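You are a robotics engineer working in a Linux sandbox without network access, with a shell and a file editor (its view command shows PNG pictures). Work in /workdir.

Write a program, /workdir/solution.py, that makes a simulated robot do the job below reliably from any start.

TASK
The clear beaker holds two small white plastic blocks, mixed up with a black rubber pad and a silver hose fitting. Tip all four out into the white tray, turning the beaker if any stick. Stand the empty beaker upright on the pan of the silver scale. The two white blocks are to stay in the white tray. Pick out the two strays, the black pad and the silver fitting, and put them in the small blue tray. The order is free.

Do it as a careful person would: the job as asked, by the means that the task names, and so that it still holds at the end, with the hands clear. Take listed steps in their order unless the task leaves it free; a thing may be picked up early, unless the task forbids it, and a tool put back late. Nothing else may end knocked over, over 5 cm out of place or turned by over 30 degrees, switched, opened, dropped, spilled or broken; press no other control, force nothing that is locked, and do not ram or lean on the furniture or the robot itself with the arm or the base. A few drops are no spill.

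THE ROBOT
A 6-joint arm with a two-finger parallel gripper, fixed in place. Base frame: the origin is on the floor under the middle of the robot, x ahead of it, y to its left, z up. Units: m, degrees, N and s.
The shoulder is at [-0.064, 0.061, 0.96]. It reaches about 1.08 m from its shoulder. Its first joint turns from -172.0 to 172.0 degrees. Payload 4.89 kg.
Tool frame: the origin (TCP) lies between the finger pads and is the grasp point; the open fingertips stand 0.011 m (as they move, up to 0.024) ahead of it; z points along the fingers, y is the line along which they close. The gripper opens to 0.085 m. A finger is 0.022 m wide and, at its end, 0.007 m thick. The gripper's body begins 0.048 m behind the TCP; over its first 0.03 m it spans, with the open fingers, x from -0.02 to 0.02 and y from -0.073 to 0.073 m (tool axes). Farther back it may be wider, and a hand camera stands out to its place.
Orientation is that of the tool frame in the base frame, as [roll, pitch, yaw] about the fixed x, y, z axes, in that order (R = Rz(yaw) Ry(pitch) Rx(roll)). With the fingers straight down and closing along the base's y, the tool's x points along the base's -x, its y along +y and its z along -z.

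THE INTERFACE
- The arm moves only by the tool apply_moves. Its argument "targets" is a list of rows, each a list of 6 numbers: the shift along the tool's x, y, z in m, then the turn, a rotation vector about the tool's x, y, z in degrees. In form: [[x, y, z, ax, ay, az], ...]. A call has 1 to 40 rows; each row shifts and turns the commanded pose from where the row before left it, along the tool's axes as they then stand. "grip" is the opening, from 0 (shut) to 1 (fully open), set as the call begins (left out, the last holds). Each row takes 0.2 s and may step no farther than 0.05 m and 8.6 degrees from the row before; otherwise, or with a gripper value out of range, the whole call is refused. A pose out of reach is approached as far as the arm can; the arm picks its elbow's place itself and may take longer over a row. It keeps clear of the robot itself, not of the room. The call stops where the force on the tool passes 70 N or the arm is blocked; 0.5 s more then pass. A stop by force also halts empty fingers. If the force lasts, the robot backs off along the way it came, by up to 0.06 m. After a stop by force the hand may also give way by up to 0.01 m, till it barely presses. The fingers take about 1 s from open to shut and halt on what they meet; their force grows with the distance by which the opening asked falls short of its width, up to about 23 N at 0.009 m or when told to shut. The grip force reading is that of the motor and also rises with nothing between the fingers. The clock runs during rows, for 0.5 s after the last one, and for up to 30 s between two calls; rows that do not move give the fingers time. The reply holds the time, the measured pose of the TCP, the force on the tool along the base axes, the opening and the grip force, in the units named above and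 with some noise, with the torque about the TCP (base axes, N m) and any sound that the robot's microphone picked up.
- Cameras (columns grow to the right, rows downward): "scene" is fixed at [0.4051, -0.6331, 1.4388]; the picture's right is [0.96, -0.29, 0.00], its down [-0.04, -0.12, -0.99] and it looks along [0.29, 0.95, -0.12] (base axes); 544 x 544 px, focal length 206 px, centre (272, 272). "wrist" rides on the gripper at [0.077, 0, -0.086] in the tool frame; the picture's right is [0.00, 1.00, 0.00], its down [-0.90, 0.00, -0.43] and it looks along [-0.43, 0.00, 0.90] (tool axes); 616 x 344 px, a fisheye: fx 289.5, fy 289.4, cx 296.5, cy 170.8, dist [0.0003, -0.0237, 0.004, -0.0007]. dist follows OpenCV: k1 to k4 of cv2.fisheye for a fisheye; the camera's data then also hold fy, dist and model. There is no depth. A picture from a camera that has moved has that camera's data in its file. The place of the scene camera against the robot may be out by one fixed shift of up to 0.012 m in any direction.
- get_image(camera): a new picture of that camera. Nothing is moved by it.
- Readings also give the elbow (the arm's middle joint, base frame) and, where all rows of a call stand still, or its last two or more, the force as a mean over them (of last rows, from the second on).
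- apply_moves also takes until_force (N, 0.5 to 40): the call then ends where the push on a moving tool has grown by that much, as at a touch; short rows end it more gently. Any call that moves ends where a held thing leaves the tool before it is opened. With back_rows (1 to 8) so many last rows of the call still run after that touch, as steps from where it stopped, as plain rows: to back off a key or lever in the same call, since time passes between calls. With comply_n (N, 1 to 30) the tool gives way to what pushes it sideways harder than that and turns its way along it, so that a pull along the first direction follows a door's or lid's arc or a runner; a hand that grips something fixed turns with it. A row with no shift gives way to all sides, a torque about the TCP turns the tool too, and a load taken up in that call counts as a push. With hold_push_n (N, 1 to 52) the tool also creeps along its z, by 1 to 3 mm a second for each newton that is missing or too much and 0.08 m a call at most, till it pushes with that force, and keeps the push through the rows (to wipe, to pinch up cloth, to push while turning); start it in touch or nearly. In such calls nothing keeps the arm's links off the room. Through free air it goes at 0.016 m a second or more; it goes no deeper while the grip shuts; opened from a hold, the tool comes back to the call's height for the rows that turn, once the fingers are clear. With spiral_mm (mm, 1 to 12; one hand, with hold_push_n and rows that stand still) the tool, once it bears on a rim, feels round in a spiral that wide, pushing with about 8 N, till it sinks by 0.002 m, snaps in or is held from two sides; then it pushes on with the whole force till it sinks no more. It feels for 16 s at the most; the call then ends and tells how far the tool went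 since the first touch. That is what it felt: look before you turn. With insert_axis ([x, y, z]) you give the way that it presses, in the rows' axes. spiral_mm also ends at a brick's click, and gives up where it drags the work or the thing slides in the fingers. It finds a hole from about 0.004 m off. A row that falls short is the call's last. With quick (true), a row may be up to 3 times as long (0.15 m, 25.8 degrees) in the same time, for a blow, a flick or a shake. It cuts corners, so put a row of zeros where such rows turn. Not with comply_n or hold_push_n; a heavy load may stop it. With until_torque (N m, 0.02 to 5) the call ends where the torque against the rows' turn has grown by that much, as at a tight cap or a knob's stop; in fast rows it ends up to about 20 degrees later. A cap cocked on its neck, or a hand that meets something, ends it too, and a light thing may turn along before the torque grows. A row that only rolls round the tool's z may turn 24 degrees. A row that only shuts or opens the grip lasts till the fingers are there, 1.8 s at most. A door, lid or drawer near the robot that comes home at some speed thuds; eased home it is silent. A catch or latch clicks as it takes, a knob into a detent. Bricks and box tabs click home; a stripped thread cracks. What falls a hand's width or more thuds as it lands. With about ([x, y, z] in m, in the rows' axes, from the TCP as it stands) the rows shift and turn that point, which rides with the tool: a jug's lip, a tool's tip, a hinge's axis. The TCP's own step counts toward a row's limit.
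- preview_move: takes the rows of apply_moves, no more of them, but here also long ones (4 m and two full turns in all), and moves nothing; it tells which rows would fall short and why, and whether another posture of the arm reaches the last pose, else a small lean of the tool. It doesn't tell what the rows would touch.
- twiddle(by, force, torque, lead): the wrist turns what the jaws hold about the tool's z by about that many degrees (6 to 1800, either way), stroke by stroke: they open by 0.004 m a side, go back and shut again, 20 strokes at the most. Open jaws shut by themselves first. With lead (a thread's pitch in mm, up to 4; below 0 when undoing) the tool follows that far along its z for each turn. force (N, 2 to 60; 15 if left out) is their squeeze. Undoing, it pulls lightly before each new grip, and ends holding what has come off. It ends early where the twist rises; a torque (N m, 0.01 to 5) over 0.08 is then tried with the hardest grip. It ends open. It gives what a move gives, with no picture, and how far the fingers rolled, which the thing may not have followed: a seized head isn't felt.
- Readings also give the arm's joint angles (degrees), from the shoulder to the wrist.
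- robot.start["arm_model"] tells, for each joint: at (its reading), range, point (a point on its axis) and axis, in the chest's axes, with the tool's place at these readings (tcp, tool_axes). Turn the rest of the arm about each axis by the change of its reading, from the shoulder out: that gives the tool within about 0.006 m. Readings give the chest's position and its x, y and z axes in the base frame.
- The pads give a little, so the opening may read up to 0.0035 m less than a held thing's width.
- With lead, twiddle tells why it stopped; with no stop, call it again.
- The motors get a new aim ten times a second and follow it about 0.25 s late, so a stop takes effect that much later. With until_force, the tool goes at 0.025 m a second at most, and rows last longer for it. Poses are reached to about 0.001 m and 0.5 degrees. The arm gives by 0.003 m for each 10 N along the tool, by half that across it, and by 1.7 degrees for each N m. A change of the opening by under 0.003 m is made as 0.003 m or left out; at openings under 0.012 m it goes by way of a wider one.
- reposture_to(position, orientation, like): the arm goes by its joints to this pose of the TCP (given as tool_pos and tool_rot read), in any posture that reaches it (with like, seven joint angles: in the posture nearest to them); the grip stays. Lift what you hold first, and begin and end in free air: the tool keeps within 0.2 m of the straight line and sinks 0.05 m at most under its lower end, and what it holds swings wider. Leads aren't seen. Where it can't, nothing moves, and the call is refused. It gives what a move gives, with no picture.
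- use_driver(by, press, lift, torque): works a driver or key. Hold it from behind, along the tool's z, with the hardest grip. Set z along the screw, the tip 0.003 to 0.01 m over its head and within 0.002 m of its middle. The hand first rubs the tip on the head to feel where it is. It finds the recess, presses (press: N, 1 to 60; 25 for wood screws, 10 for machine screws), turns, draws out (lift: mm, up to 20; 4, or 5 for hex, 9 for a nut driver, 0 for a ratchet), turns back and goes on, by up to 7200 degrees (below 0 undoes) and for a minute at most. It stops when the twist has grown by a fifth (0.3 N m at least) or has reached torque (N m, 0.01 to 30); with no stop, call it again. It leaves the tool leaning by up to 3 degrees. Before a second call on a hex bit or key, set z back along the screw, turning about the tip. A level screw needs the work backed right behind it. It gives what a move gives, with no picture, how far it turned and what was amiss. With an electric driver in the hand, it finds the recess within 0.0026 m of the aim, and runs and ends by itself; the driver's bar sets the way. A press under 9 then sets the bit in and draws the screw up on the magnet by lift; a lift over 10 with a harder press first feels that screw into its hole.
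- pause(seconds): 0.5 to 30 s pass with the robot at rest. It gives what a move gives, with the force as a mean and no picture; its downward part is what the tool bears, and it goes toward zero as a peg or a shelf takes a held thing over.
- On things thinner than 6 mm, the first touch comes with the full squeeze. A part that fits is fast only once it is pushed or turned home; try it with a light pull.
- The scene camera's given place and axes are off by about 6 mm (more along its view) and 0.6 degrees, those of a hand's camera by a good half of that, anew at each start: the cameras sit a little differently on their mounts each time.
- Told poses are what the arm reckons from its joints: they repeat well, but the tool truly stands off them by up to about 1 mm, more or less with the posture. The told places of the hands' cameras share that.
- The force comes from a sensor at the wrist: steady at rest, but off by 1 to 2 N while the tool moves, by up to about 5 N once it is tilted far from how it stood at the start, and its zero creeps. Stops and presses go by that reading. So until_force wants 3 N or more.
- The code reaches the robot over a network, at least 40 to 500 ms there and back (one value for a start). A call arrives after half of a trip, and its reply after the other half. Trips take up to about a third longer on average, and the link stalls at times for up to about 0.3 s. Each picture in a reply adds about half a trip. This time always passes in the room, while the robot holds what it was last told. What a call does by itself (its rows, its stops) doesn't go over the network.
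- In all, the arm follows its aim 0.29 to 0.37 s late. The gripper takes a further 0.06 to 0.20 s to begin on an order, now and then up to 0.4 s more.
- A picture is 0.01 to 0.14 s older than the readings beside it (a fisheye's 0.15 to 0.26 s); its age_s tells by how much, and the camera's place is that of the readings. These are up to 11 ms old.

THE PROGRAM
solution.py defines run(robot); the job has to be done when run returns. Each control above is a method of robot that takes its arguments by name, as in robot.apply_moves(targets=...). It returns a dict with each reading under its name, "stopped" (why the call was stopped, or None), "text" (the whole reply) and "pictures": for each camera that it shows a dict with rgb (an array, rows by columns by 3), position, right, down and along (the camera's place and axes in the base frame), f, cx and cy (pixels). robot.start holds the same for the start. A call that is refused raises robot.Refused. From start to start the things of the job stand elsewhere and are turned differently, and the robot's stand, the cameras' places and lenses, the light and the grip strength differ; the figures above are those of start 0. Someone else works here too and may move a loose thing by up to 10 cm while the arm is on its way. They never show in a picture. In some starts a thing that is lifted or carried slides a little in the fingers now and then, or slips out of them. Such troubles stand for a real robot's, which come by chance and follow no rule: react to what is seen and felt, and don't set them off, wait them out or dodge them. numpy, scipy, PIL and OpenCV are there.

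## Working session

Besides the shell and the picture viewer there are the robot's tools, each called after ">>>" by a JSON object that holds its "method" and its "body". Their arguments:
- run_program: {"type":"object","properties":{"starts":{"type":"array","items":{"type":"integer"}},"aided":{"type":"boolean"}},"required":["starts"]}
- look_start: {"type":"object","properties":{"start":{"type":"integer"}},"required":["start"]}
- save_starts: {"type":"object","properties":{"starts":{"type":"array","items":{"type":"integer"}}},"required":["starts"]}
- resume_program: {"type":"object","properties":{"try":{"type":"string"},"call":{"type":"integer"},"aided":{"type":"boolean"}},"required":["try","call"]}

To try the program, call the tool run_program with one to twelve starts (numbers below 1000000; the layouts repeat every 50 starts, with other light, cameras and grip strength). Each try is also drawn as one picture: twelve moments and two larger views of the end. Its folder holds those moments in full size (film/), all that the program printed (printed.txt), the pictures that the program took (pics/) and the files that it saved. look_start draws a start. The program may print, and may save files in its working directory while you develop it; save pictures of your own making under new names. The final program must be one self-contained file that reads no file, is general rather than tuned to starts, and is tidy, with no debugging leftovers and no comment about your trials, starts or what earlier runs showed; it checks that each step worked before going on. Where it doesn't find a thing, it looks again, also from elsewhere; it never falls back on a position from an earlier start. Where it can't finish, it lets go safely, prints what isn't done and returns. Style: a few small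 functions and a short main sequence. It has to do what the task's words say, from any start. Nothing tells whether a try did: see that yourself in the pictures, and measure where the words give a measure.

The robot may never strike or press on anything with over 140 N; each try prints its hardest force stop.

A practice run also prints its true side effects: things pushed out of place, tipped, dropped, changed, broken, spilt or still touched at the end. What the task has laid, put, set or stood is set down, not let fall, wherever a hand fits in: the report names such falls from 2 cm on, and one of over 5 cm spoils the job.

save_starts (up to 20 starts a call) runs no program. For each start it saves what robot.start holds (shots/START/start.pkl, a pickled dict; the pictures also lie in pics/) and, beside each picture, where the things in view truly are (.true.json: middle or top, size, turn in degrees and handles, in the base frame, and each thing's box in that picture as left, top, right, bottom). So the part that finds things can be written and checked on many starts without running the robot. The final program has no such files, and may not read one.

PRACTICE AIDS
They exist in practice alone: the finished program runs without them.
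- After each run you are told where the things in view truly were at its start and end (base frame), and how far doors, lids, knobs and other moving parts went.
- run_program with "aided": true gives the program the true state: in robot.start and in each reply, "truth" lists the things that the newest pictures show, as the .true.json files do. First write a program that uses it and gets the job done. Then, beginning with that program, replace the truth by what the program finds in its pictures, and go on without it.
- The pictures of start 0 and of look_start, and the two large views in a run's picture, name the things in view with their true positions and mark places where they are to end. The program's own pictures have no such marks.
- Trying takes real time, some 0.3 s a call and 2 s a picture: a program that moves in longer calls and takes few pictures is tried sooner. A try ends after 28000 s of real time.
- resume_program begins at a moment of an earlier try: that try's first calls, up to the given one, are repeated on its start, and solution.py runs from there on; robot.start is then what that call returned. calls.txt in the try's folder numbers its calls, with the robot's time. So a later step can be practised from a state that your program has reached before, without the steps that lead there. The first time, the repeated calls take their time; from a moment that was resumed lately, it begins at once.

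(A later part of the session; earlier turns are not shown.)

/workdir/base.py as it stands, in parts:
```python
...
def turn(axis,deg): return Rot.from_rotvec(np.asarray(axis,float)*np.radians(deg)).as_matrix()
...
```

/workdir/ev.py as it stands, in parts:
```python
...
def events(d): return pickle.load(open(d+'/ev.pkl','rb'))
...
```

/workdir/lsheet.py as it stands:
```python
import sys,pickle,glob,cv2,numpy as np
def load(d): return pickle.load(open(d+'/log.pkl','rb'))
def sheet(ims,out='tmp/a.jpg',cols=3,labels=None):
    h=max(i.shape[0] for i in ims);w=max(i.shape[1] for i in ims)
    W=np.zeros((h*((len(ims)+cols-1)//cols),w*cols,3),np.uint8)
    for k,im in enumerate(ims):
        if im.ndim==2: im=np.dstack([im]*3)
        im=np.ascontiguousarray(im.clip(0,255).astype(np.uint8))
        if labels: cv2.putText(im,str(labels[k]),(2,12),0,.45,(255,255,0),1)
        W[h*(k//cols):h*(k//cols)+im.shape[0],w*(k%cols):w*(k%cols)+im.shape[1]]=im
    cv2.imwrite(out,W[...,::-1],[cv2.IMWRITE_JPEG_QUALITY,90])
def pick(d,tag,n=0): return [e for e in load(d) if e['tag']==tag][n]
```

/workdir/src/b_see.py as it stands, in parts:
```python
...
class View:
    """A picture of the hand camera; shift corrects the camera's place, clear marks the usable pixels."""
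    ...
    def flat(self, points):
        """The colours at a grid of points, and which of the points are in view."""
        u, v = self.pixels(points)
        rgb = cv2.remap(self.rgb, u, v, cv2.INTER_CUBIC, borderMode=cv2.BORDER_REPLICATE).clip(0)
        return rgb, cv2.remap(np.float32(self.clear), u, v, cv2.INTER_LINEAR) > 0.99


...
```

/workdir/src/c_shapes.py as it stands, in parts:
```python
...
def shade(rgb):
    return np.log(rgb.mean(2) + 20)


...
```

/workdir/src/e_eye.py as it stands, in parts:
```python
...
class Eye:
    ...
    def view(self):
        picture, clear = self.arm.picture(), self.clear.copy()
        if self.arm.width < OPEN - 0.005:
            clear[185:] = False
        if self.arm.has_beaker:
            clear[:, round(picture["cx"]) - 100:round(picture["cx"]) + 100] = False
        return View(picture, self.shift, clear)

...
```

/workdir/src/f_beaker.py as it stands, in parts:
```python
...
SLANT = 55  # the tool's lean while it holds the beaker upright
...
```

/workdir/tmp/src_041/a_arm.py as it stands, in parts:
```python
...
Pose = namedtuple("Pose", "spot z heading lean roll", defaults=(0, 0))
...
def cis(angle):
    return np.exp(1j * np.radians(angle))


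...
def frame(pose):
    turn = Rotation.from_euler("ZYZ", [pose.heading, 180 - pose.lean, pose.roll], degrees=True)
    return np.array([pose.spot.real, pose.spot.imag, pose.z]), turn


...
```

```bash
cd /workdir; cat src/e_*.py src/f_*.py src/g_*.py src/h_*.py
```

```text
# ---------------------------------------------------------------- finding things

# A viewpoint: the camera's height over the thing, the tool's roll and least lean, how far the thing is
# to the side, and the angle between the fingers and the line of sight.
Viewpoint = namedtuple("Viewpoint", "height roll lean aside aim", defaults=(0, 0, 0, 18))
ATTEMPTS = 5

# How far out to search for each thing, the least score that is worth a close look, and the least score there.
Search = namedtuple("Search", "shape reach likely sure")
SEARCHES = {search.shape.name: search for search in (
    Search(BLUE_TRAY, 1.12, 0.45, 0.55), Search(SCALE, 0.96, 0.35, 0.38),
    Search(WHITE_TRAY, 0.93, 0.17, 0.32), Search(BEAKER, 0.85, 0.41, 0.48))}


class Eye:
    """Looks with the hand camera and keeps where the things were last seen."""

    def __init__(self, arm):
        self.arm, self.places = arm, {}
        self.shift = self.clear = self.last = self.first_sweep = None

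    def view(self):
        picture, clear = self.arm.picture(), self.clear.copy()
        if self.arm.width < OPEN - 0.005:
            clear[185:] = False
        if self.arm.has_beaker:
            clear[:, round(picture["cx"]) - 100:round(picture["cx"]) + 100] = False
        return View(picture, self.shift, clear)

    def sweep(self, bearings, height):
        """Pictures of the room in front of the robot, from high up."""
        arm, pictures = self.arm, []
        arm.grip(OPEN)
        for bearing in sorted(bearings, reverse=bool(arm.bearing(arm.pose.spot) > np.mean(bearings))):
            arm.travel(Pose(arm.column + 0.45 * cis(bearing), BENCH + height, bearing, 5), BENCH + 0.3)
            pictures.append(arm.picture())
        if self.shift is None:
            self.shift, self.clear = calibrate(pictures, *arm.measured())
        return [View(picture, self.shift, self.clear) for picture in pictures]

    def look(self, spot, z, viewpoint):
        def pose(lean):
            turned = Pose(spot, z, self.arm.bearing(spot) + (10 if viewpoint.roll else 0), lean, viewpoint.roll)
            x, y, down = frame(turned)[1].apply([-np.tan(np.radians(viewpoint.aim)), 0, 1])
            shift = viewpoint.height * complex(x, y) / down + viewpoint.aside * cis(turned.heading + 90)
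            return placing(CAMERA, raised(turned, viewpoint.height, shift))
        self.arm.travel(self.arm.least_lean(map(pose, range(viewpoint.lean, 56, 5))))
        return self.view()

    def locate(self, shape, viewpoints):
        """Where a thing is now: looks where it was, then from the other viewpoints, and follows it if it has moved."""
        guess = before = self.places.pop(shape.name)
        sure = SEARCHES[shape.name].sure
        for viewpoint in viewpoints:
            for _ in range(3):
                self.last = self.look(guess.spot, guess.ground + shape.height, viewpoint)
                found = match([self.last], shape, before.spot, 0.13, 0.0015, guess.ground)
                if not found or found[0].score < 0.7 * sure:
                    break
                moved, guess = abs(found[0].spot - guess.spot) > 0.025, found[0]
                if not moved and guess.score > sure:
                    self.places[shape.name] = guess
                    return guess
                if not moved:
                    break
        raise Trouble(f"the {shape.name} is not where it was")

    def finds(self, search, views):
        """Whether a close look confirms one of the likely places of a thing in these views."""
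        guesses = match(views, search.shape, self.arm.column, search.reach, 0.003, BENCH, lambda s: s.real > -0.05)
        for guess in (guess for guess in guesses if guess.score > search.likely):
            self.places[guess.shape.name] = guess
            with suppress(Trouble):
                self.locate(guess.shape, [Viewpoint(0.3), Viewpoint(0.24)])
                return True
        return False

    def survey(self):
        """Finds the things whose place isn't known, with a second sweep from other places if need be."""
        for bearings, height in ((range(-75, 76, 25), 0.4), (range(-63, 64, 18), 0.3)):
            wanted = [name for name in SEARCHES if name not in self.places]
            views = self.sweep(bearings, height) if wanted else []
            self.first_sweep = self.first_sweep or views
            missing = [name for name in wanted if not self.finds(SEARCHES[name], views)]
        if missing:
            raise Trouble(f"the {' and the '.join(missing)} did not show")


def let_go(arm, eye):
    """Puts a held thing back where it was taken, and lifts the open hand clear."""
    if arm.has_beaker:
        arm.go(raised(arm.pose, 0.03))
        stand_beaker(arm, eye, eye.places["beaker"].spot, eye.places["beaker"].ground)
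    elif arm.taken and arm.width > 0.002:
        set_down(arm, arm.taken)
    arm.go(arm.pose._replace(z=max(arm.pose.z, BENCH + 0.17)))
    if arm.radius(arm.pose.spot) < 0.6:
        arm.go(arm.pose._replace(lean=0))  # a leaning hand would bring the wrist too near the column
    arm.grip(OPEN)


def persistent(step):
    """After a trouble the hand lets go, what went out of sight is found anew, and the step starts over."""
    def attempts(arm, eye, *args):
        for attempt in range(ATTEMPTS):
            try:
                if attempt:
                    let_go(arm, eye)
                eye.survey()
                return step(arm, eye, *args)
            except Trouble:
                if attempt == ATTEMPTS - 1:
                    raise
    return attempts


# ---------------------------------------------------------------- the beaker

SLANT = 55  # the tool's lean while it holds the beaker upright
OVER_BEAKER = [Viewpoint(0.16), Viewpoint(0.25), Viewpoint(0.25, aside=0.1)]

# The way of the pouring lip: the beaker's tilt, how far the lip has gone ahead, its height over the bench.
LIP_DOWN = [(55, 0, 0.15), (80, 0, 0.075), (90, 0, 0.053), (99, 0, 0.038)]
LIP_LOW = [(111, 0, 0.032), (117, 0.009, 0.026), (125, 0.011, 0.024), (135, 0.011, 0.032)]
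LIP_SHAKE = [(150, 0.02, 0.05), (140, 0.02, 0.045)] * 3
LIP_UP = [(135, 0.015, 0.055), (105, 0.02, 0.085), (80, 0.02, 0.11), (55, 0.02, 0.16)]


def on_beaker(point, height, slant=SLANT):
    """A point of the held beaker in the tool frame; it is given from the middle of the base, x away from the hand."""
    return frame(Pose(0j, 0, 0, slant))[1].inv().apply([point.real + 0.004, point.imag, height - 0.066])


LIP = on_beaker(0.035, 0.095)


def beaker_at(arm, spot, z, slant=SLANT):
    """The pose that holds the beaker upright there, turned aside as far as the elbow needs."""
    for heading in arm.bearing(spot) - np.arange(15, 101, 5):
        if arm.radius(spot - 0.248 * cis(heading)) > 0.335:
            break
    return placing(on_beaker(0, 0, slant), Pose(spot, z, heading, slant))


def past_beaker(arm, eye, shape):
    """Locates a thing beside the held beaker, first from the side that the arm comes from."""
    side = np.sign(arm.bearing(arm.pose.spot) - arm.bearing(eye.places[shape.name].spot)) or 1
    return eye.locate(shape, [Viewpoint(0.3, aside=0.22 * side), Viewpoint(0.3, aside=-0.22 * side)])


def check_hold(arm, eye):
    """Makes sure that the dark edge of the tilted beaker's base shows against the bench where it should."""
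    view, (position, turn) = eye.view(), arm.measured()
    heights = np.arange(-0.007, 0.0111, 0.0005)
    arcs = [turn.apply([on_beaker(point, z) for point in 0.0335 * cis(np.linspace(135, 225, 25))]) for z in heights]
    light = shade(view.flat(position + np.array(arcs))[0])
    depth = np.percentile(np.minimum(light[:-8], light[8:]) - light[4:-4], 65, axis=1).max()
    if depth < 0.3:
        raise Trouble("the beaker has slid in the fingers")


def shows_through_beaker(arm, eye, thing):
    """Whether a thing under the held beaker is still in place; the glass shrinks it toward the sides."""
    picture = arm.picture()
    rows, columns = np.indices(picture["rgb"].shape[:2], np.float32)
    columns -= picture["cx"]
    rgb = cv2.remap(picture["rgb"], picture["cx"] + columns / (1 + (columns / 175) ** 2), rows, cv2.INTER_LINEAR)
    found = match([View({**picture, "rgb": rgb}, eye.shift, eye.clear)], thing.shape, thing.spot, 0.05, 0.0015)
    return bool(found) and found[0].score > 0.3 and abs(found[0].spot - thing.spot) < 0.01


def take_beaker(arm, eye):
    arm.grip(OPEN)
    beaker = eye.locate(BEAKER, OVER_BEAKER)
    hold = beaker_at(arm, beaker.spot, beaker.ground)
    before = placing((0, 0, 0.05), hold)
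    arm.go(Pose(beaker.spot - 0.05 * cis(hold.heading), beaker.ground + 0.135, hold.heading, 30), before)
    if not arm.feel(hold, pace=0.12):
        arm.go(before)
        raise Trouble("a finger touched something beside the beaker")
    arm.grip(0)
    if not 0.06 < arm.width < 0.076:
        arm.grip(OPEN)
        raise Trouble("the fingers missed the beaker")
    arm.go(raised(hold, 0.085), raised(hold, 0.12)._replace(lean=25), pace=0.5)
    check_hold(arm, eye)


def stand_beaker(arm, eye, spot, ground):
    """Lowers the beaker till it touches, however it has slid in the fingers, and lets go."""
    down = beaker_at(arm, spot, ground)
    arm.travel(raised(down, 0.06), BENCH + (0.23 if abs(arm.pose.spot - spot) > 0.1 else 0))
    if arm.feel(raised(down, -0.028), pace=0.08):
        raise Trouble("the beaker did not touch down")
    arm.grip(OPEN)
    eye.places["beaker"] = eye.places["beaker"]._replace(spot=spot, ground=ground)
    back = placing((0, 0, 0.06), arm.pose)
    arm.go(back, raised(back, 0.08)._replace(lean=30))


def plan_pour(arm, eye, tray, stages, lift):
    """The poses of each stage, with the lip close to the near wall and the hand as nearly along the bench as may be."""
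    bearing = arm.bearing(tray.spot)
    along_bench = bearing + np.clip(wrap(eye.places["scale"].yaw - bearing), -90, -60)
    for heading in along_bench - np.array([*range(0, 70, 7), -7, -14]):
        line = tray.spot - np.arange(0, 0.05, 0.001) * cis(heading)
        lip = line[room_in(tray, line) > 0.022][-1]
        plan = [[placing(LIP, Pose(lip + ahead * cis(heading), BENCH + z + lift, heading, SLANT - tilt))
                 for tilt, ahead, z in stage] for stage in stages]
        if all(arm.reaches([raised(pose, 0, spare * cis(bearing)) for pose in sum(plan, [])]) for spare in (0.02, 0)):
            return plan
    raise Trouble("the white tray is out of reach")


@persistent
def pour(arm, eye, shake=False):
    """Tips the beaker slowly over its far lip, low in the white tray, so that nothing bounces out."""
    if not arm.has_beaker:
        take_beaker(arm, eye)
    for _ in range(2):
        tray = past_beaker(arm, eye, WHITE_TRAY)
        down, low, out = plan_pour(arm, eye, tray, [LIP_DOWN, LIP_LOW, LIP_SHAKE * shake + LIP_UP], 0.018 * shake)
        arm.travel(down[0], BENCH + 0.2)
        if shows_through_beaker(arm, eye, tray):
            break
    check_hold(arm, eye)
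    arm.go(*down, pace=0.4)
    arm.go(*low, pace=0.06)
    arm.go(*out)


def pan_of(scale):
    return scale.spot + 0.017j * cis(scale.yaw)


def is_on_pan(eye):
    pan = pan_of(eye.locate(SCALE, [Viewpoint(0.3), Viewpoint(0.3, aside=0.1)]))
    return abs(eye.locate(BEAKER, OVER_BEAKER).spot - pan) < 0.03


@persistent
def weigh(arm, eye):
    if not arm.has_beaker:
        if is_on_pan(eye):
            return
        take_beaker(arm, eye)
    stand_beaker(arm, eye, pan_of(past_beaker(arm, eye, SCALE)), PAN)
    if not is_on_pan(eye):
        raise Trouble("the beaker is off the middle of the pan")


# ---------------------------------------------------------------- the strays

TIP = 0.0235  # how far the nearly shut fingertips stand ahead of the TCP
OVERHEAD = [Viewpoint(0.18, 180, 20), Viewpoint(0.24, 180, 25), Viewpoint(0.32)]
SIDEWAYS = [Viewpoint(0.2, 180, 20, 0.12), Viewpoint(0.2, 180, 45), Viewpoint(0.2, 180, 20, -0.12)]
OVER_BLUE = [Viewpoint(0.17, 180, 20, aim=10), Viewpoint(0.28, 180, 20, aim=10)]
STRAYS, BLOCKS = ["fitting", "pad"], ["block", "block"]
MOVES = 16  # the most picks and drags that the sorting may take


@persistent
def look_into_tray(arm, eye, names):
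    """The white tray and the named parts in it; looks from the sides for those that don't show from above."""
    arm.grip(OPEN)
    tray = eye.locate(WHITE_TRAY, OVERHEAD)
    parts = parts_in(eye.last, tray, names)
    for viewpoint in SIDEWAYS:
        if lacking(names, parts):
            parts = parts_in(eye.look(tray.spot, BENCH + WHITE_TRAY.height, viewpoint), tray, names, parts)
    return tray, parts


def on_bench(eye, guess):
    """A closer sight of a part, if the bench was bare there at first and it shows at one spot from two sides."""
    maps = evidence(eye.first_sweep, ["black", "collar"], guess.spot, 4, 0.002, BENCH + guess.shape.height)[1]
    if max(values.real.max() for values in maps.values()) > 0.5:
        return None
    views = [eye.look(guess.spot, BENCH, Viewpoint(0.22, 180, 20, aside)) for aside in (-0.07, 0, 0.07)]
    sights = [part for view in views for part in candidates(view, guess.shape.name, guess.spot, 0.004)[:1]
              if part.score > 0.4 and abs(part.spot - guess.spot) < 0.004]
    return best_first(sights)[0] if len(sights) > 1 else None


def find_lost(eye):
    """A stray that has fallen on the bench round the two trays."""
    white, blue = eye.places["white tray"], eye.places["blue tray"]
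    for spot in np.linspace(white.spot, blue.spot, int(abs(blue.spot - white.spot) / 0.1) + 2):
        view = eye.look(spot, BENCH, OVERHEAD[1])
        for guess in best_first(part for name in STRAYS for part in candidates(view, name, spot, 0.14)):
            outside = box_distance(within(blue, guess.spot), 0.03 + 0.05j) > 0
            if outside and guess.score > 0.5 and (part := on_bench(eye, guess)):
                return part
    raise Trouble("a stray shows neither in a tray nor on the bench")


def pointing_down(arm, eye, spot, angle, height):
    """The fingertips at a height over the spot, closing along the angle, the camera toward the bench's free front."""
    heading = arm.bearing(spot)
    away = heading + np.clip(wrap(eye.places["scale"].yaw + 90 - heading), -60, 60)
    roll = heading - away + wrap(away - angle - 90, 180)
    return arm.least_lean(placing((0, 0, TIP), Pose(spot, height, heading, lean, roll)) for lean in range(0, 31, 3))


def lower(arm, pose, opening):
    """Brings the fingers down into the tray; False if they touched something on the way."""
    arm.travel(raised(pose, 0.05), BENCH + 0.13)
    arm.grip(opening)
    arm.go(raised(pose, 0.034), pace=0.5)
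    return arm.feel(pose) or arm.pose.z < pose.z + 0.004


def drag_free(arm, eye, drag):
    """Lays a fingertip lightly on a part, and slides, rolls or topples it away from the wall."""
    if not lower(arm, pointing_down(arm, eye, drag.spot, drag.closing, TRAY_FLOOR + 0.003), drag.opening):
        arm.follow(arm.path([raised(arm.pose, 0, STROKE * cis(drag.angle))], 0.07), hold_push_n=2)
    arm.go(raised(arm.pose, 0.05), pace=0.5)


def pick(arm, eye, grip):
    low = pointing_down(arm, eye, grip.spot, grip.angle, grip.part.ground + grip.height)
    if not lower(arm, low, grip.opening):
        raise Trouble("the fingers did not get down between the parts")
    arm.grip(0)
    if not 0.002 < arm.width < max(grip.width, 0.005) + 0.0013:
        arm.grip(arm.width + 0.006)
        raise Trouble("the fingers did not close on one part alone")
    arm.taken = low
    arm.go(raised(low, 0.043), pace=0.4)


def set_down(arm, low):
    """Opens only a little, for the blue tray is hardly wider than the fingers."""
    arm.travel(raised(low, 0.035))
    arm.feel(low)
    arm.grip(max(arm.width + 0.006, 0.02))
    arm.go(placing((0, 0, 0.05), arm.pose), pace=0.5)
    arm.grip(OPEN)


def move_aside(arm, eye, grip, spot):
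    pick(arm, eye, grip)
    set_down(arm, raised(arm.taken, 0, spot - grip.spot))


def move_to_blue(arm, eye, grip):
    """Sets the stray down in a free half of the blue tray."""
    pick(arm, eye, grip)
    position, turn = frame(arm.taken)
    along = grip.part.shape.body.real
    middle = grip.part.spot + (along.min() + along.max()) / 2 * cis(grip.part.yaw)
    held = turn.inv().apply([middle.real, middle.imag, grip.part.ground + 0.007] - position)
    blue = eye.locate(BLUE_TRAY, OVER_BLUE)
    covered = covered_in(eye.last, blue)
    spot = min(blue.spot + np.array([-0.021j, 0.021j]) * cis(blue.yaw),
               key=lambda s: max(sum(np.sum(abs(patch - s) < 0.022) for patch in covered), 30) - arm.radius(s))
    poses = (Pose(spot, TRAY_FLOOR + 0.008 + 0.00012 * lean, arm.bearing(spot) + 10, lean, 180)
             for lean in range(20, 56, 5))
    set_down(arm, arm.least_lean(placing(held, pose) for pose in poses))


def moves(eye, strays, parts, tray):
    """What may be done next, the most promising first: take a stray, else make room for the fingers."""
    things = [*parts, tray, eye.places["blue tray"]]
    inside = [stray for stray in strays if stray in parts]
    near = [part for part in parts if part not in strays and any(abs(part.spot - s.spot) < 0.04 for s in inside)]
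    yield from ((move_to_blue, grip) for grip in best_grips(strays, things, 0.001))
    yield from ((move_aside, grip, free_spot(grip, parts, tray)) for grip in best_grips(near, things, 0.0005))
    yield from ((drag_free, drag) for turn in zip(*(drags(stray, things, tray) for stray in inside)) for drag in turn)
    yield from ((move_to_blue, grip) for stray in strays for grip in grips(stray, things) if grip.merit > -0.002)


def next_move(arm, eye, left, tried):
    """Looks for the strays that are left, and chooses the best move that has not been tried yet."""
    tray, parts = look_into_tray(arm, eye, left + BLOCKS)
    strays = [part for part in parts if part.shape.name in left] or [find_lost(eye)]
    for action, move, *args in moves(eye, strays, parts, tray):
        local = within(tray, move.spot)
        if all(abs(local - spot) > 0.003 or abs(wrap(move.angle - angle, 180)) > 12 for spot, angle in tried):
            tried.append((local, move.angle))
            return action, move, *args
    raise Trouble(f"there is no way to grip the {strays[0].shape.name}")


@persistent
def count_in_blue(arm, eye):
    """How many parts lie in the blue tray; two that touch make one large patch."""
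    blue = eye.locate(BLUE_TRAY, OVER_BLUE)
    return sum(1 + (len(patch) > 410) for patch in covered_in(eye.last, blue))


def sort_strays(arm, eye):
    left, count, tried = STRAYS, 0, []
    while count < len(STRAYS):
        if len(tried) == MOVES:
            raise Trouble("a stray could not be moved")
        action, move, *args = next_move(arm, eye, left, tried)
        try:
            action(arm, eye, move, *args)
        except Trouble:
            let_go(arm, eye)
        if action is move_to_blue:
            before, count = count, count_in_blue(arm, eye)
            left = lacking(STRAYS, [move.part]) if count > before else left


# ---------------------------------------------------------------- the job

def pour_rest(arm, eye):
    if len(look_into_tray(arm, eye, STRAYS + BLOCKS)[1]) < 4:
        pour(arm, eye, True)
        weigh(arm, eye)


def check_blocks(arm, eye):
    if len(look_into_tray(arm, eye, BLOCKS)[1]) < 2:
        raise Trouble("a block does not show in the white tray")


def run(robot):
    arm = Arm(robot)
    eye = Eye(arm)
    steps = [("tip the beaker out", pour),
             ("stand it on the scale", weigh),
             ("get all four parts into the white tray", pour_rest),
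             ("move the strays to the blue tray", sort_strays),
             ("leave the beaker on the pan", weigh),
             ("leave the two blocks in the white tray", check_blocks)]
    try:
        while steps:
            steps[0][1](arm, eye)
            steps.pop(0)
    except (Trouble, robot.Refused) as trouble:
        print(f"Stopped, because {trouble}. Not done:", "; ".join(name for name, _ in steps))
    with suppress(Trouble, robot.Refused):
        let_go(arm, eye)
        arm.go(raised(arm.pose, 0.1))
```

```bash
cd /workdir; cat harness.py; cat ev.py; cat dev.py; cat mkres.py; cat resume.py; ls runs | tail -30
```

```text
# ======== dev harness (not part of the final program)
import pickle, sys, traceback
LOG=[];EV=[]
NAMES={'beaker':'lab beaker','white tray':'weighing tray','blue tray':'spacer tray','scale':'bench scale pan','pad':'spare clamp pad','fitting':'hose fitting','block':'guide block'}
TRUE={}
def chain():
    f=sys._getframe(2);o=[]
    while f and f.f_code.co_name!='run':
        n=f.f_code.co_name
        if n[0] not in '<_': o.append(n)
        f=f.f_back
    return '/'.join(o[::-1])
def _note(r):
    for k,n in NAMES.items():
        for t in r.get('truth',[]):
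            if t['name']==n and (k=='scale' or 'centre' in t):
                p=t.get('centre',t.get('top'));s=complex(p[0],p[1])
                if k=='scale': s-=.017j*cis(t['yaw'])
                TRUE[k]=(s,t['yaw'])
class _Robot:
    def __init__(s,r): s.r=r;s.start=r.start;s.Refused=r.Refused;s.last=r.start;s.n=0;_note(r.start)
    def apply_moves(s,**k):
        r=s.last=s.r.apply_moves(**k);s.n+=1
        EV.append(dict(kind='move',n=s.n,at=chain(),rows=len(k['targets']),opt={a:b for a,b in k.items() if a!='targets'},text=r['text'] if r['stopped'] or 'sound' in r['text'] else '',
            **{a:r[a] for a in('t','stopped','tool_pos','tool_rot','width','ft_force','joint angles')}))
        return r
    def get_image(s,camera):
        r=s.r.get_image(camera=camera);_note(r);s.n+=1;at=chain()
        LOG.append(dict(tag='fan' if 'sweep' in at else at,n=s.n,pic=r['pictures'][camera],truth=r.get('truth',[]),p=np.array(s.last['tool_pos']),
            R=Rotation.from_euler('xyz',s.last['tool_rot'],degrees=True).as_matrix(),width=s.last['width'],t=s.last['t']))
        return r
    def __getattr__(s,a): return getattr(s.r,a)
def _spy(name):
    f=globals()[name]
    def _g(*a,**k):
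        e=dict(kind=name,at=chain(),pic=len(LOG)-1,args=[x for x in a if isinstance(x,(Grip,Drag,Found,float,int,complex,str))]);EV.append(e)
        try: e['out']=out=f(*a,**k)
        except Trouble as t: e['out']='Trouble '+str(t);raise
        return out
    globals()[name]=_g
_match=match
def match(views,shape,centre,radius,*a,**k):
    out=_match(views,shape,centre,radius,*a,**k)
    if shape.name in('beaker','white tray','blue tray','scale'):
        T=TRUE.get(shape.name);e=dict(kind='match',name=shape.name,at=chain(),pic=len(LOG)-1,nviews=len(views),out=[f[:3] for f in out],true=T,centre=centre,args=a[:2]);EV.append(e)
        if ASSIST and T and (not out or abs(out[0].spot-T[0])>(.03 if len(views)>1 else .008) or (len(views)==1 and out[0].score<.35)):
            e['assisted']=True;out=[Found(*T,.9,shape,a[1] if len(a)>1 else BENCH)]+out
    return out
for _n in('parts_in','pick','shove_apart','move_aside','drag_free','set_down','take_beaker','pour','stand_beaker','calibrate','check_hold','shows_through_beaker','find_lost','on_bench','covered_in','plan_pour','is_on_pan'):
    if _n in globals(): _spy(_n)
def _init(self,msg):
    Exception.__init__(self,msg);at=chain()
    if 'finds' not in at: print('trouble:',str(msg)[:90]);EV.append(dict(kind='trouble',at=at,pic=len(LOG)-1,args=[],out=str(msg)))
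Trouble.__init__=_init
_run=run
def run(robot):
    try: _run(_Robot(robot))
    except Exception: traceback.print_exc(file=sys.stdout)
    finally:
        def plain(x):
            if isinstance(x,Found) and x.shape.name=='fitting' and x.shape.period==60: return ('Found',*x[:3],x.shape.name,x.shape.height)
            if isinstance(x,Found): return ('Found',*x[:3],x.shape.name,x.shape.height)
            if isinstance(x,Grip): return ('Grip',*x[:-1],plain(x.part))
            if isinstance(x,Drag): return ('Drag',*x)
            if isinstance(x,dict): return {k:plain(v) for k,v in x.items()}
            if isinstance(x,(list,tuple)): return [plain(v) for v in x]
            return x
        pickle.dump(LOG,open('log.pkl','wb'));pickle.dump(plain(EV),open('ev.pkl','wb'))
from dev import *
def events(d): return pickle.load(open(d+'/ev.pkl','rb'))
def F(x):
    sh=[s for s in FITTING+PAD+BLOCK+[STEM,BEAKER,WHITE_TRAY,BLUE_TRAY,SCALE] if s.name==x[4] and s.height==x[5]][0]
    return Found(*x[1:4],sh)
def isa(x,k): return isinstance(x,(list,tuple)) and len(x) and isinstance(x[0],str) and x[0]==k
def story(d,full=False):
    E=events(d);[e.update(i=i) for i,e in enumerate(E)];print('\n==',d)
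    for e in E:
        k=e['kind']
        if k=='move':
            if e['stopped'] or full and e['opt']: print(f"   #{e['n']} t{e['t']:.0f} {e['at']} {e['opt']} z{e['tool_pos'][2]:.4f} w{e['width']*1000:.1f} f{np.array(e['ft_force'])} {(e['stopped'] or '')[:60]}")
        elif k=='match':
            T=e['true'];o=e['out']
            if full or e.get('assisted'): print(f"   match {e['name']} pic{e['pic']} {'ASSIST' if e.get('assisted') else ''}",[(round(float(x[2]),2),round(abs(x[0]-T[0])*1000) if T else None) for x in o[:2]])
        elif k=='parts_in':
            print(f"\n  parts pic{e['pic']}",' '.join(f"{x[4]}{x[5]*1000:.0f}:{x[3]:.2f}" for x in e.get('out',[])),end=';')
        elif k!='calibrate':
            g=[f"{x[7][4]} merit{x[1]*1000:.1f} w{x[4]*1000:.0f} o{x[5]*1000:.0f}" for x in e['args'] if isa(x,'Grip')]
            g+=["drag" for x in e['args'] if isa(x,'Drag')]
            o=e.get('out')
            if not isinstance(o,str):
                if k=='covered_in': o=[len(x) for x in o] if isinstance(o,list) else len(o)
                if k=='plan_pour': o=round(o[0][0][2]-np.angle(o[0][0][0]-.06,deg=True))
                if k=='pick': o=[round(m['width']*1000,1) for m in E[e['i']:] if m['kind']=='move' and m['opt'].get('grip')==0][0]
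            if o is not None or g or full: print(' ',k,*g,'' if o is None else o,end=';' if not full else '\n')
def trays(d,which=None):
    E=events(d);L=load(d);cal=[e for e in E if e['kind']=='calibrate'][0]['out'];ims=[];lab=[]
    for i,e in enumerate(E):
        if e['kind']=='parts_in':
            nxt=[x for x in E[i+1:] if x['kind'] in('pick','drag_free','shove_apart','parts_in')][:1]
            gs=[(Grip if isa(x,'Grip') else Drag)(*x[1:]) for n in nxt for x in n['args'] if isa(x,'Grip') or isa(x,'Drag')]
            tray=F([x for x in e['args'] if isa(x,'Found')][0])
            ims.append(draw_parts(View(L[e['pic']]['pic'],*cal),tray,[F(x) for x in e['out']],gs,cell=.0005))
            lab.append(f"{d.split('start')[-1]} p{e['pic']} "+(f"{nxt[0]['kind']} {nxt[0].get('out') if isinstance(nxt[0].get('out'),str) else ''}"[:42] if nxt and nxt[0]['kind']!='parts_in' else ''))
    return ims[:which],lab[:which]
if __name__=='__main__':
    ims=[];lab=[]
    for d in sys.argv[2:]:
        story(d,'f' in sys.argv[1])
        if 'p' in sys.argv[1]:
            a,b=trays(d);ims+=a;lab+=b
    if ims: sheet(ims,'tmp/a.jpg',5,lab)
import glob,sys,time,pickle
for f in sorted(glob.glob('/workdir/src/[a-z]_*.py')): exec(compile(open(f).read(),f,'exec'))
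from lsheet import *
np.set_printoptions(precision=1,suppress=True,linewidth=170)
NAMES={'beaker':'lab beaker','white tray':'weighing tray','blue tray':'spacer tray','scale':'bench scale pan','pad':'spare clamp pad','fitting':'hose fitting','block':'guide block'}
def truths(e,k):
    out=[]
    for t in e['truth']:
        if t['name']==NAMES[k] and (k=='scale' or 'centre' in t):
            p=t.get('centre',t.get('top'));s=complex(p[0],p[1])
            if k=='scale': s-=.017j*cis(t['yaw'])
            out.append((s,t['yaw'],p[2],t.get('tilt')))
    return out
def truth(L,k):
    for e in L:
        t=truths(e,k)
        if t: return t[0]
def calib(L):
    fan=[e for e in L if e['tag'] in('fan','start')]
    w=fan[-1]['pic'];A=np.array([w['right'],w['down'],w['along']])
    R=A.T@np.array([[0,1,0],[-.9027,0,-.4302],[-.4302,0,.9027]]);p=w['position']-R@[.0768,0,-.0859]
    return calibrate([e['pic'] for e in fan],p,Rotation.from_matrix(R))
def draw_parts(v,tray,parts,gs=(),cell=.0004,half=.08,z=.811):
    n=int(half/cell);st=np.arange(-n,n+1)*cell
    S=tray.spot+(st[None]+1j*st[:,None])*cis(tray.yaw)
    im=np.ascontiguousarray(v.flat(np.dstack([S.real,S.imag,np.full(S.shape,z)]))[0].astype(np.uint8))
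    def px(p):
        q=(np.atleast_1d(p)-tray.spot)/cis(tray.yaw)/cell;return np.int32(np.c_[q.real+n,q.imag+n].round())
    for p in parts:
        col={'fitting':(0,0,255),'pad':(255,0,0),'block':(0,160,0)}[p.shape.name]
        cv2.polylines(im,[cv2.convexHull(px(footprint(p)))],True,col,1)
        cv2.putText(im,f'{p.score:.2f}',tuple(int(x) for x in px(p.spot)[0]+[15,-15]),0,.4,col,1)
    for g in gs:
        if isinstance(g,Drag):
            cv2.polylines(im,[px(g.spot+cis(g.closing)*((.007+g.opening/2)*np.array([1,-1,-1,1])+.011j*np.array([1,1,-1,-1])))],True,(255,128,0),1);cv2.polylines(im,[px(g.spot+cis(g.angle)*np.array([0,.022]))],False,(255,128,0),1);continue
        for s in(-1,1):
            c=g.spot+cis(g.angle)*(s*(g.opening/2+np.array([0,.012,.012,0]))+.011j*np.array([1,1,-1,-1]))
            cv2.polylines(im,[px(c)],True,(200,0,200),1)
        cv2.putText(im,f'{g.merit*1000:.1f}',tuple(int(x) for x in px(g.spot)[0]+[-30,40]),0,.45,(200,0,200),1)
    return im
# mkres.py RUN [k] [testfile]: solution.py that resumes at the k-th parts_in picture; prints the call number
import sys,pickle,subprocess,re
run=sys.argv[1];k=int(sys.argv[2]) if len(sys.argv)>2 else 0
E=pickle.load(open(f'runs/{run}/ev.pkl','rb'));L=pickle.load(open(f'runs/{run}/log.pkl','rb'))
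pic=[e for e in E if e['kind']=='parts_in'][k]['pic']
lines=[l for l in open(f'runs/{run}/calls.txt') if 'get_image' in l]
subprocess.run(['./build.sh','dev'])
test=open(sys.argv[3]).read() if len(sys.argv)>3 else 'def TEST(arm,eye):\n    sort_strays(arm,eye);check_blocks(arm,eye);print("done")\n'
open('solution.py','a').write(f'\nRES={run!r};PIC={pic}\n'+test+open('resume.py').read())
print(lines[pic].strip()[:60])

# ---- resume harness: RES=(dir, function)
def _resume(robot):
    import os
    E=pickle.load(open('/workdir/runs/'+RES+'/ev.pkl','rb'))
    arm=Arm.__new__(Arm);arm.robot=robot;arm.column=.06+0j;arm.shoulder=.96
    arm.reading=robot.apply_moves(targets=[[0]*6])
    p,R=arm.measured();s=complex(p[0],p[1]);h,b,r=R.as_euler('ZYZ',degrees=True);lean=180-b;j=arm.reading['joint angles']
    if lean<1: h=arm.bearing(s);r=h+j[-1]-j[0]
    else: h=arm.bearing(s)+wrap(h-arm.bearing(s));g=h+j[-1]-j[0];r=g+wrap(r-g)
    arm.pose=Pose(s,p[2],h,lean,r)
    eye=Eye(arm);eye.shift,eye.clear=[e for e in E if e['kind']=='calibrate'][0]['out']
    EV.append(dict(kind='calibrate',out=(eye.shift,eye.clear),args=[],pic=0,at=''))
    eye.first_sweep=[View(e['pic'],eye.shift,eye.clear) for e in pickle.load(open('/workdir/runs/'+RES+'/log.pkl','rb')) if e['tag']=='fan']
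    for sh in(BEAKER,WHITE_TRAY,BLUE_TRAY,SCALE):
        m=[e for e in E if e['kind']=='match' and e['name']==sh.name and e['nviews']==1 and e['out'] and e['out'][0][2]>.35 and e['pic']<=PIC][-1]
        eye.places[sh.name]=Found(*m['out'][0],sh,PAN if sh is BEAKER else BENCH)
    TEST(arm,eye)
_run=_resume
032_start136
032_start137
032_start138
032_start139
032_start150
032_start151
032_start152
032_start153
032_start154
032_start155
032_start156
032_start157
033_start150
034_start150
041_start206
041_start218
041_start229
041_start239
041_start250
041_start263
041_start273
041_start313
041_start314
041_start326
041_start331
041_start332
042_start122
042_start206
042_start218
042_start331
```

```bash
cd /workdir; cat lsheet.py; tail -60 solution.py | head -5; python - <<'E'
from ev import *
for s in (331,218,206,122):
    L=load(f'runs/042_start{s}')
    print(s,[(i,e['tag']) for i,e in enumerate(L) if e['tag'].startswith('swing')])
E
grep -n "swing" solution.py | head
```

```text
import sys,pickle,glob,cv2,numpy as np
def load(d): return pickle.load(open(d+'/log.pkl','rb'))
def sheet(ims,out='tmp/a.jpg',cols=3,labels=None):
    h=max(i.shape[0] for i in ims);w=max(i.shape[1] for i in ims)
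    W=np.zeros((h*((len(ims)+cols-1)//cols),w*cols,3),np.uint8)
    for k,im in enumerate(ims):
        if im.ndim==2: im=np.dstack([im]*3)
        im=np.ascontiguousarray(im.clip(0,255).astype(np.uint8))
        if labels: cv2.putText(im,str(labels[k]),(2,12),0,.45,(255,255,0),1)
        W[h*(k//cols):h*(k//cols)+im.shape[0],w*(k%cols):w*(k%cols)+im.shape[1]]=im
    cv2.imwrite(out,W[...,::-1],[cv2.IMWRITE_JPEG_QUALITY,90])
def pick(d,tag,n=0): return [e for e in load(d) if e['tag']==tag][n]
    def get_image(s,camera):
        r=s.r.get_image(camera=camera);_note(r);s.n+=1;at=chain()
        LOG.append(dict(tag='fan' if 'sweep' in at else at,n=s.n,pic=r['pictures'][camera],truth=r.get('truth',[]),p=np.array(s.last['tool_pos']),
            R=Rotation.from_euler('xyz',s.last['tool_rot'],degrees=True).as_matrix(),width=s.last['width'],t=s.last['t']))
        return r
331 [(25, 'swing 0 home 55'), (26, 'swing 0 home 25'), (27, 'swing 0 pan 55'), (28, 'swing 0 pan 25'), (30, 'swing 15 home 55'), (31, 'swing 15 home 25'), (32, 'swing 15 pan 55'), (33, 'swing 15 pan 25'), (35, 'swing 28 home 55'), (36, 'swing 28 home 25'), (37, 'swing 28 pan 55'), (38, 'swing 28 pan 25'), (41, 'swing 40 home 55'), (42, 'swing 40 home 25'), (43, 'swing 40 pan 55'), (44, 'swing 40 pan 25'), (46, 'swing 55 home 55'), (47, 'swing 55 home 25'), (48, 'swing 55 pan 55'), (49, 'swing 55 pan 25')]
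218 [(25, 'swing 0 home 55'), (26, 'swing 0 home 25'), (27, 'swing 0 pan 55'), (28, 'swing 0 pan 25'), (30, 'swing 15 home 55'), (31, 'swing 15 home 25'), (32, 'swing 15 pan 55'), (33, 'swing 15 pan 25'), (35, 'swing 28 home 55'), (36, 'swing 28 home 25'), (37, 'swing 28 pan 55'), (38, 'swing 28 pan 25'), (40, 'swing 40 home 55'), (41, 'swing 40 home 25'), (42, 'swing 40 pan 55'), (43, 'swing 40 pan 25'), (45, 'swing 55 home 55'), (46, 'swing 55 home 25'), (47, 'swing 55 pan 55'), (48, 'swing 55 pan 25')]
206 [(25, 'swing 0 home 55'), (26, 'swing 0 home 25'), (27, 'swing 0 pan 55'), (28, 'swing 0 pan 25'), (30, 'swing 15 home 55'), (31, 'swing 15 home 25'), (32, 'swing 15 pan 55'), (33, 'swing 15 pan 25'), (35, 'swing 28 home 55'), (36, 'swing 28 home 25'), (37, 'swing 28 pan 55'), (38, 'swing 28 pan 25'), (40, 'swing 40 home 55'), (41, 'swing 40 home 25'), (42, 'swing 40 pan 55'), (43, 'swing 40 pan 25'), (45, 'swing 55 home 55'), (46, 'swing 55 home 25'), (47, 'swing 55 pan 55'), (48, 'swing 55 pan 25')]
122 [(25, 'swing 0 home 55'), (26, 'swing 0 home 25'), (27, 'swing 0 pan 55'), (28, 'swing 0 pan 25'), (30, 'swing 15 home 55'), (31, 'swing 15 home 25'), (32, 'swing 15 pan 55'), (33, 'swing 15 pan 25'), (35, 'swing 28 home 55'), (36, 'swing 28 home 25'), (37, 'swing 28 pan 55'), (38, 'swing 28 pan 25'), (40, 'swing 40 home 55'), (41, 'swing 40 home 25'), (42, 'swing 40 pan 55'), (43, 'swing 40 pan 25'), (46, 'swing 55 home 55'), (47, 'swing 55 home 25'), (48, 'swing 55 pan 55'), (49, 'swing 55 pan 25')]
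1064:    for swing in (0,15,28,40,55):
1065:        b=eye.locate(BEAKER,OVER_BEAKER);hold=beaker_at(arm,b.spot,BENCH,SLANT-swing)
1072:                arm.travel(up._replace(lean=lean),BENCH+(.23 if abs(arm.pose.spot-spot)>.1 else 0));arm.picture();LOG[-1]['tag']=f'swing {swing} {tag} {lean}'
```

```bash
cd /workdir; sed -n 1055,1085p solution.py; python - <<'E'
from ev import *
ims=[];lab=[]
for s,where in ((218,'pan'),(206,'home')):
    L=load(f'runs/042_start{s}')
    for e in L:
        if e['tag'].startswith('swing') and where in e['tag'] and e['tag'].endswith('55'):
            ims.append(e['pic']['rgb'][:,110:490]);lab.append(f"{s} {e['tag']}")
sheet(ims,'tmp/a.jpg',5,lab)
E
```

```text
            if isinstance(x,(list,tuple)): return [plain(v) for v in x]
            return x
        pickle.dump(LOG,open('log.pkl','wb'));pickle.dump(plain(EV),open('ev.pkl','wb'))

def _exp(robot):
    arm=Arm(robot);eye=Eye(arm);eye.survey()
    eye.sweep(range(-63,64,18),.3)
    home=eye.places['beaker'].spot;pan=pan_of(eye.places['scale'])
    pour(arm,eye);stand_beaker(arm,eye,home,BENCH)
    for swing in (0,15,28,40,55):
        b=eye.locate(BEAKER,OVER_BEAKER);hold=beaker_at(arm,b.spot,BENCH,SLANT-swing)
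        before=placing((0,0,.05),hold)
        arm.go(Pose(b.spot-.05*cis(hold.heading),BENCH+.135,hold.heading,min(30,hold.lean)),before);arm.feel(hold,pace=.12);arm.grip(0)
        arm.go(raised(hold,.06),pace=.5)
        for tag,spot,z in(('home',home,BENCH),('pan',pan,PAN)):
            up=raised(beaker_at(arm,spot,z),.06)
            for lean in(55,25):
                arm.travel(up._replace(lean=lean),BENCH+(.23 if abs(arm.pose.spot-spot)>.1 else 0));arm.picture();LOG[-1]['tag']=f'swing {swing} {tag} {lean}'
        arm.travel(raised(hold,.03),BENCH+.23);arm.feel(raised(hold,-.02));arm.grip(OPEN)
        back=placing((0,0,.06),arm.pose);arm.go(back,raised(back,.08)._replace(lean=0))
_run=_exp
```

View /workdir/tmp/a.jpg

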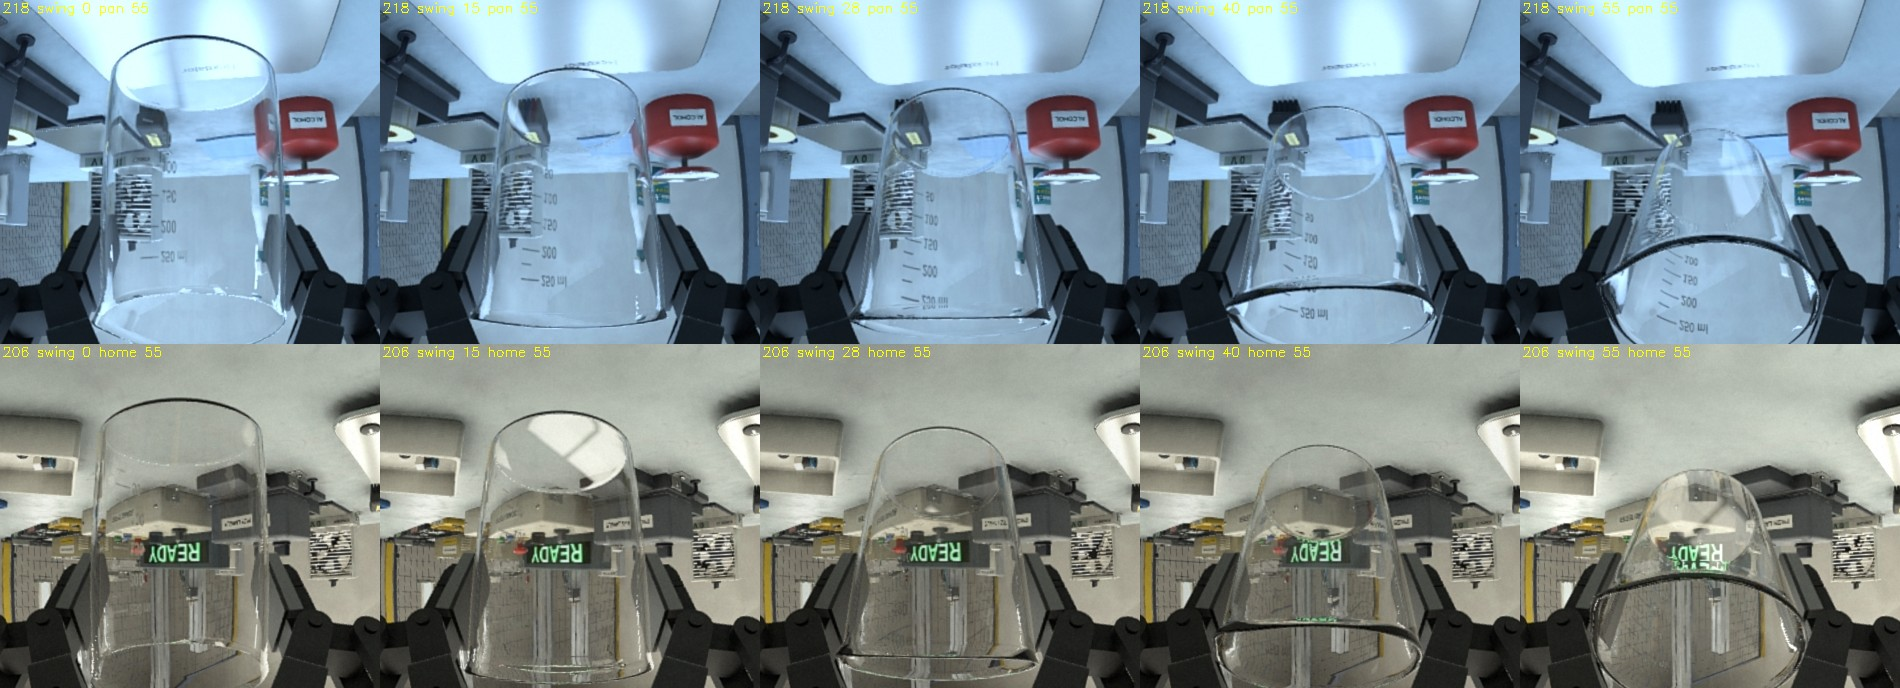

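```bash
cd /workdir; cat > t_swing.py <<'E'
from ev import *
def depths(view,position,turn,slant,heights,span=45,pc=65):
    arcs=[turn.apply(on_beaker_v(0.0335*cis(np.linspace(180-span,180+span,25)),z,slant)) for z in heights]
    light=shade(view.flat(position+np.array(arcs))[0])
    return np.percentile(np.minimum(light[:-8],light[8:])-light[4:-4],pc,axis=1)
def on_beaker_v(p,h,slant): return frame(Pose(0j,0,0,slant))[1].inv().apply(np.c_[p.real+.004,p.imag,np.full(len(p),h-.066)])
def cases():
    for s in (331,218,206,122):
        d=f'runs/042_start{s}';L=load(d);cal=[e for e in events(d) if e['kind']=='calibrate'][0]['out']
        for e in L:
            if e['tag'].startswith('swing'): yield s,e,View(e['pic'],*cal)
if __name__=='__main__':
    ims=[];lab=[]
    for s,e,v in cases():
        if not e['tag'].endswith('pan 55'): continue
        sw=int(e['tag'].split()[1]);R=Rotation.from_matrix(e['R'])
        H=np.arange(-.03,.12,.0005)
        arcs=[R.apply(on_beaker_v(0.0335*cis(np.linspace(100,260,120)),z,SLANT-sw)) for z in H]
        im=v.flat(e['p']+np.array(arcs))[0].copy()
        for h in(0,.095): im[int((h+.03)/.0005),:6]=(255,0,0);im[int((h+.03)/.0005),-6:]=(255,0,0)
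        ims.append(im);lab.append(f'{s} {sw}')
    sheet(ims,'tmp/a.jpg',10,lab)
E
python t_swing.py
```

```text
(no output)
```

View /workdir/tmp/a.jpg

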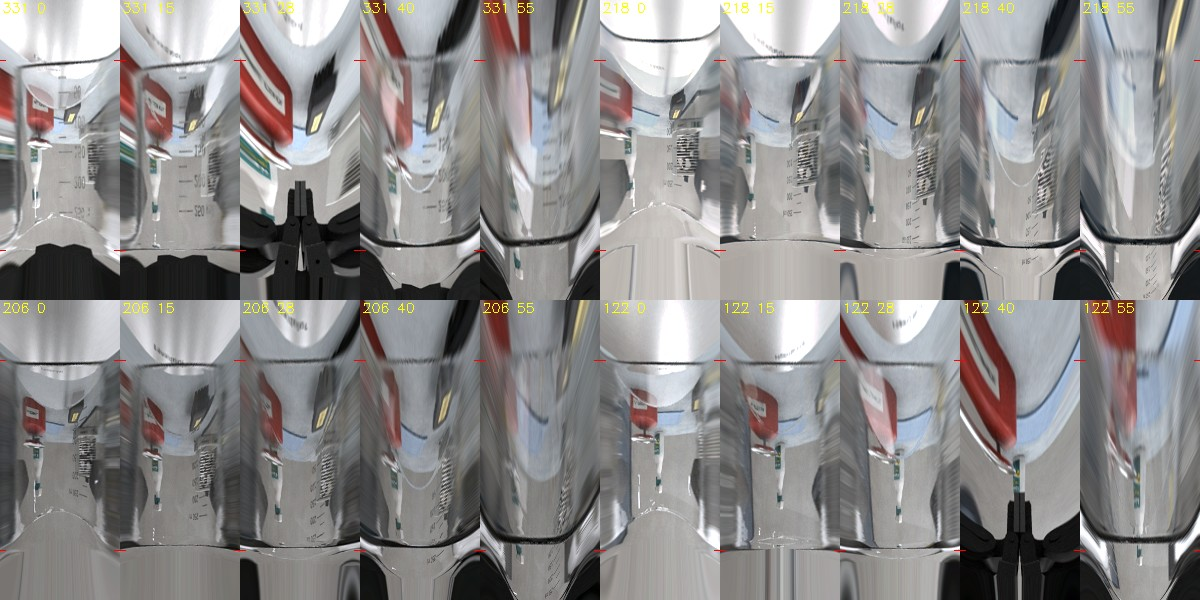

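```bash
cd /workdir; cat > t_swing2.py <<'E'
from t_swing import *
SW=np.arange(-20,96,5)
def table(v,p,R):
    H=np.arange(-.042,.1121,.0005);rows=H[4:-4]
    out=[]
    for sw in SW:
        arcs=p+np.array([R.apply(on_beaker_v(0.0335*cis(np.linspace(135,225,25)),z,SLANT-sw)) for z in H])
        rgb,seen=v.flat(arcs);light=shade(rgb)
        d=np.percentile((np.minimum(light[:-8],light[8:])-light[4:-4]),50,axis=1)
        out.append(d)
    return rows,np.array(out)
def estimate(v,p,R):
    rows,D=table(v,p,R);D=ndimage.maximum_filter1d(D.clip(0,.5),9,axis=1)
    n=190;S=D[:,:-n]+D[:,n:];sl=-rows[:-n]
    S=S*(sl>-.004)
    i,j=np.unravel_index(S.argmax(),S.shape)
    near=abs(SW)<=15
    return SW[i],round(sl[j]*1000),round(S[i,j],2),round(D[i,j],2),round(D[i,j+n],2),'| near',round(S[near].max(),2),'far',round(S[SW>=30].max(),2)
if __name__=='__main__':
    for s,e,v in cases():
        if e['width']<.05 or not e['tag'].endswith('55'): continue
        print(s,e['tag'],*estimate(v,e['p'],Rotation.from_matrix(e['R'])))
    d='runs/041_start206';L=load(d);cal=[e for e in events(d) if e['kind']=='calibrate'][0]['out']
    for i,e in enumerate(L[:19]):
        if .05<e['width']<.08: print(i,e['tag'],*estimate(View(e['pic'],*cal),e['p'],Rotation.from_matrix(e['R'])))
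E
python t_swing2.py
```

```text
331 swing 0 home 55 -5 0 0.5 0.5 0.0 | near 0.5 far 0.0
331 swing 0 pan 55 5 1 0.52 0.5 0.02 | near 0.52 far 0.01
331 swing 15 home 55 10 -3 0.5 0.5 0.0 | near 0.5 far 0.03
331 swing 15 pan 55 20 0 0.54 0.49 0.05 | near 0.43 far 0.16
331 swing 40 home 55 40 4 0.51 0.01 0.5 | near 0.5 far 0.51
331 swing 40 pan 55 0 27 0.5 0.0 0.5 | near 0.5 far 0.5
331 swing 55 home 55 30 23 0.5 0.0 0.5 | near 0.26 far 0.5
331 swing 55 pan 55 5 38 0.5 0.0 0.5 | near 0.5 far 0.5
218 swing 0 home 55 -10 -1 0.5 0.5 0.0 | near 0.5 far 0.05
218 swing 0 pan 55 5 15 0.5 0.5 0.0 | near 0.5 far 0.03
218 swing 15 home 55 20 3 0.59 0.5 0.09 | near 0.5 far 0.06
218 swing 15 pan 55 20 5 0.79 0.5 0.29 | near 0.77 far 0.07
218 swing 28 home 55 30 2 0.68 0.5 0.18 | near 0.03 far 0.68
218 swing 28 pan 55 30 2 0.89 0.49 0.4 | near 0.24 far 0.89
218 swing 40 home 55 40 1 0.74 0.24 0.5 | near 0.41 far 0.74
218 swing 40 pan 55 40 1 0.67 0.17 0.5 | near 0.5 far 0.67
218 swing 55 home 55 55 5 0.54 0.04 0.5 | near 0.48 far 0.54
218 swing 55 pan 55 20 30 0.5 0.0 0.5 | near 0.5 far 0.5
206 swing 0 home 55 -10 -1 0.5 0.5 0.0 | near 0.5 far 0.0
206 swing 0 pan 55 -5 -1 0.5 0.5 0.0 | near 0.5 far 0.01
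206 swing 15 home 55 20 5 0.54 0.5 0.04 | near 0.5 far 0.01
206 swing 15 pan 55 20 2 0.79 0.5 0.29 | near 0.58 far 0.21
206 swing 28 home 55 30 2 0.61 0.5 0.11 | near 0.03 far 0.61
206 swing 28 pan 55 30 2 0.83 0.5 0.33 | near 0.24 far 0.83
206 swing 40 home 55 40 2 0.76 0.27 0.49 | near 0.5 far 0.76
206 swing 40 pan 55 40 1 0.71 0.21 0.5 | near 0.5 far 0.71
206 swing 55 home 55 55 4 0.52 0.02 0.5 | near 0.38 far 0.52
206 swing 55 pan 55 10 35 0.5 0.0 0.5 | near 0.5 far 0.5
122 swing 0 home 55 -5 0 0.5 0.5 0.0 | near 0.5 far 0.01
122 swing 0 pan 55 -5 0 0.5 0.5 0.0 | near 0.5 far 0.01
122 swing 15 home 55 20 4 0.57 0.5 0.07 | near 0.5 far 0.01
122 swing 15 pan 55 15 0 0.59 0.5 0.09 | near 0.59 far 0.02
122 swing 28 home 55 30 2 0.65 0.48 0.17 | near 0.06 far 0.65
122 swing 28 pan 55 30 2 0.83 0.48 0.35 | near 0.25 far 0.83
122 swing 55 home 55 55 5 0.52 0.02 0.5 | near 0.44 far 0.52
122 swing 55 pan 55 15 32 0.5 0.0 0.5 | near 0.5 far 0.5
12 attempts/pour/take_beaker/check_hold/view/picture -10 -1 0.5 0.5 0.0 | near 0.5 far 0.0
13 attempts/pour/past_beaker/locate/look/view/picture 5 2 0.5 0.5 0.0 | near 0.5 far 0.0
14 attempts/pour/shows_through_beaker/picture -10 -1 0.5 0.5 0.0 | near 0.5 far 0.01
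15 attempts/pour/check_hold/view/picture 5 2 0.5 0.5 0.0 | near 0.5 far 0.01
16 attempts/weigh/past_beaker/locate/look/view/picture 45 40 0.49 0.0 0.49 | near 0.4 far 0.49
```

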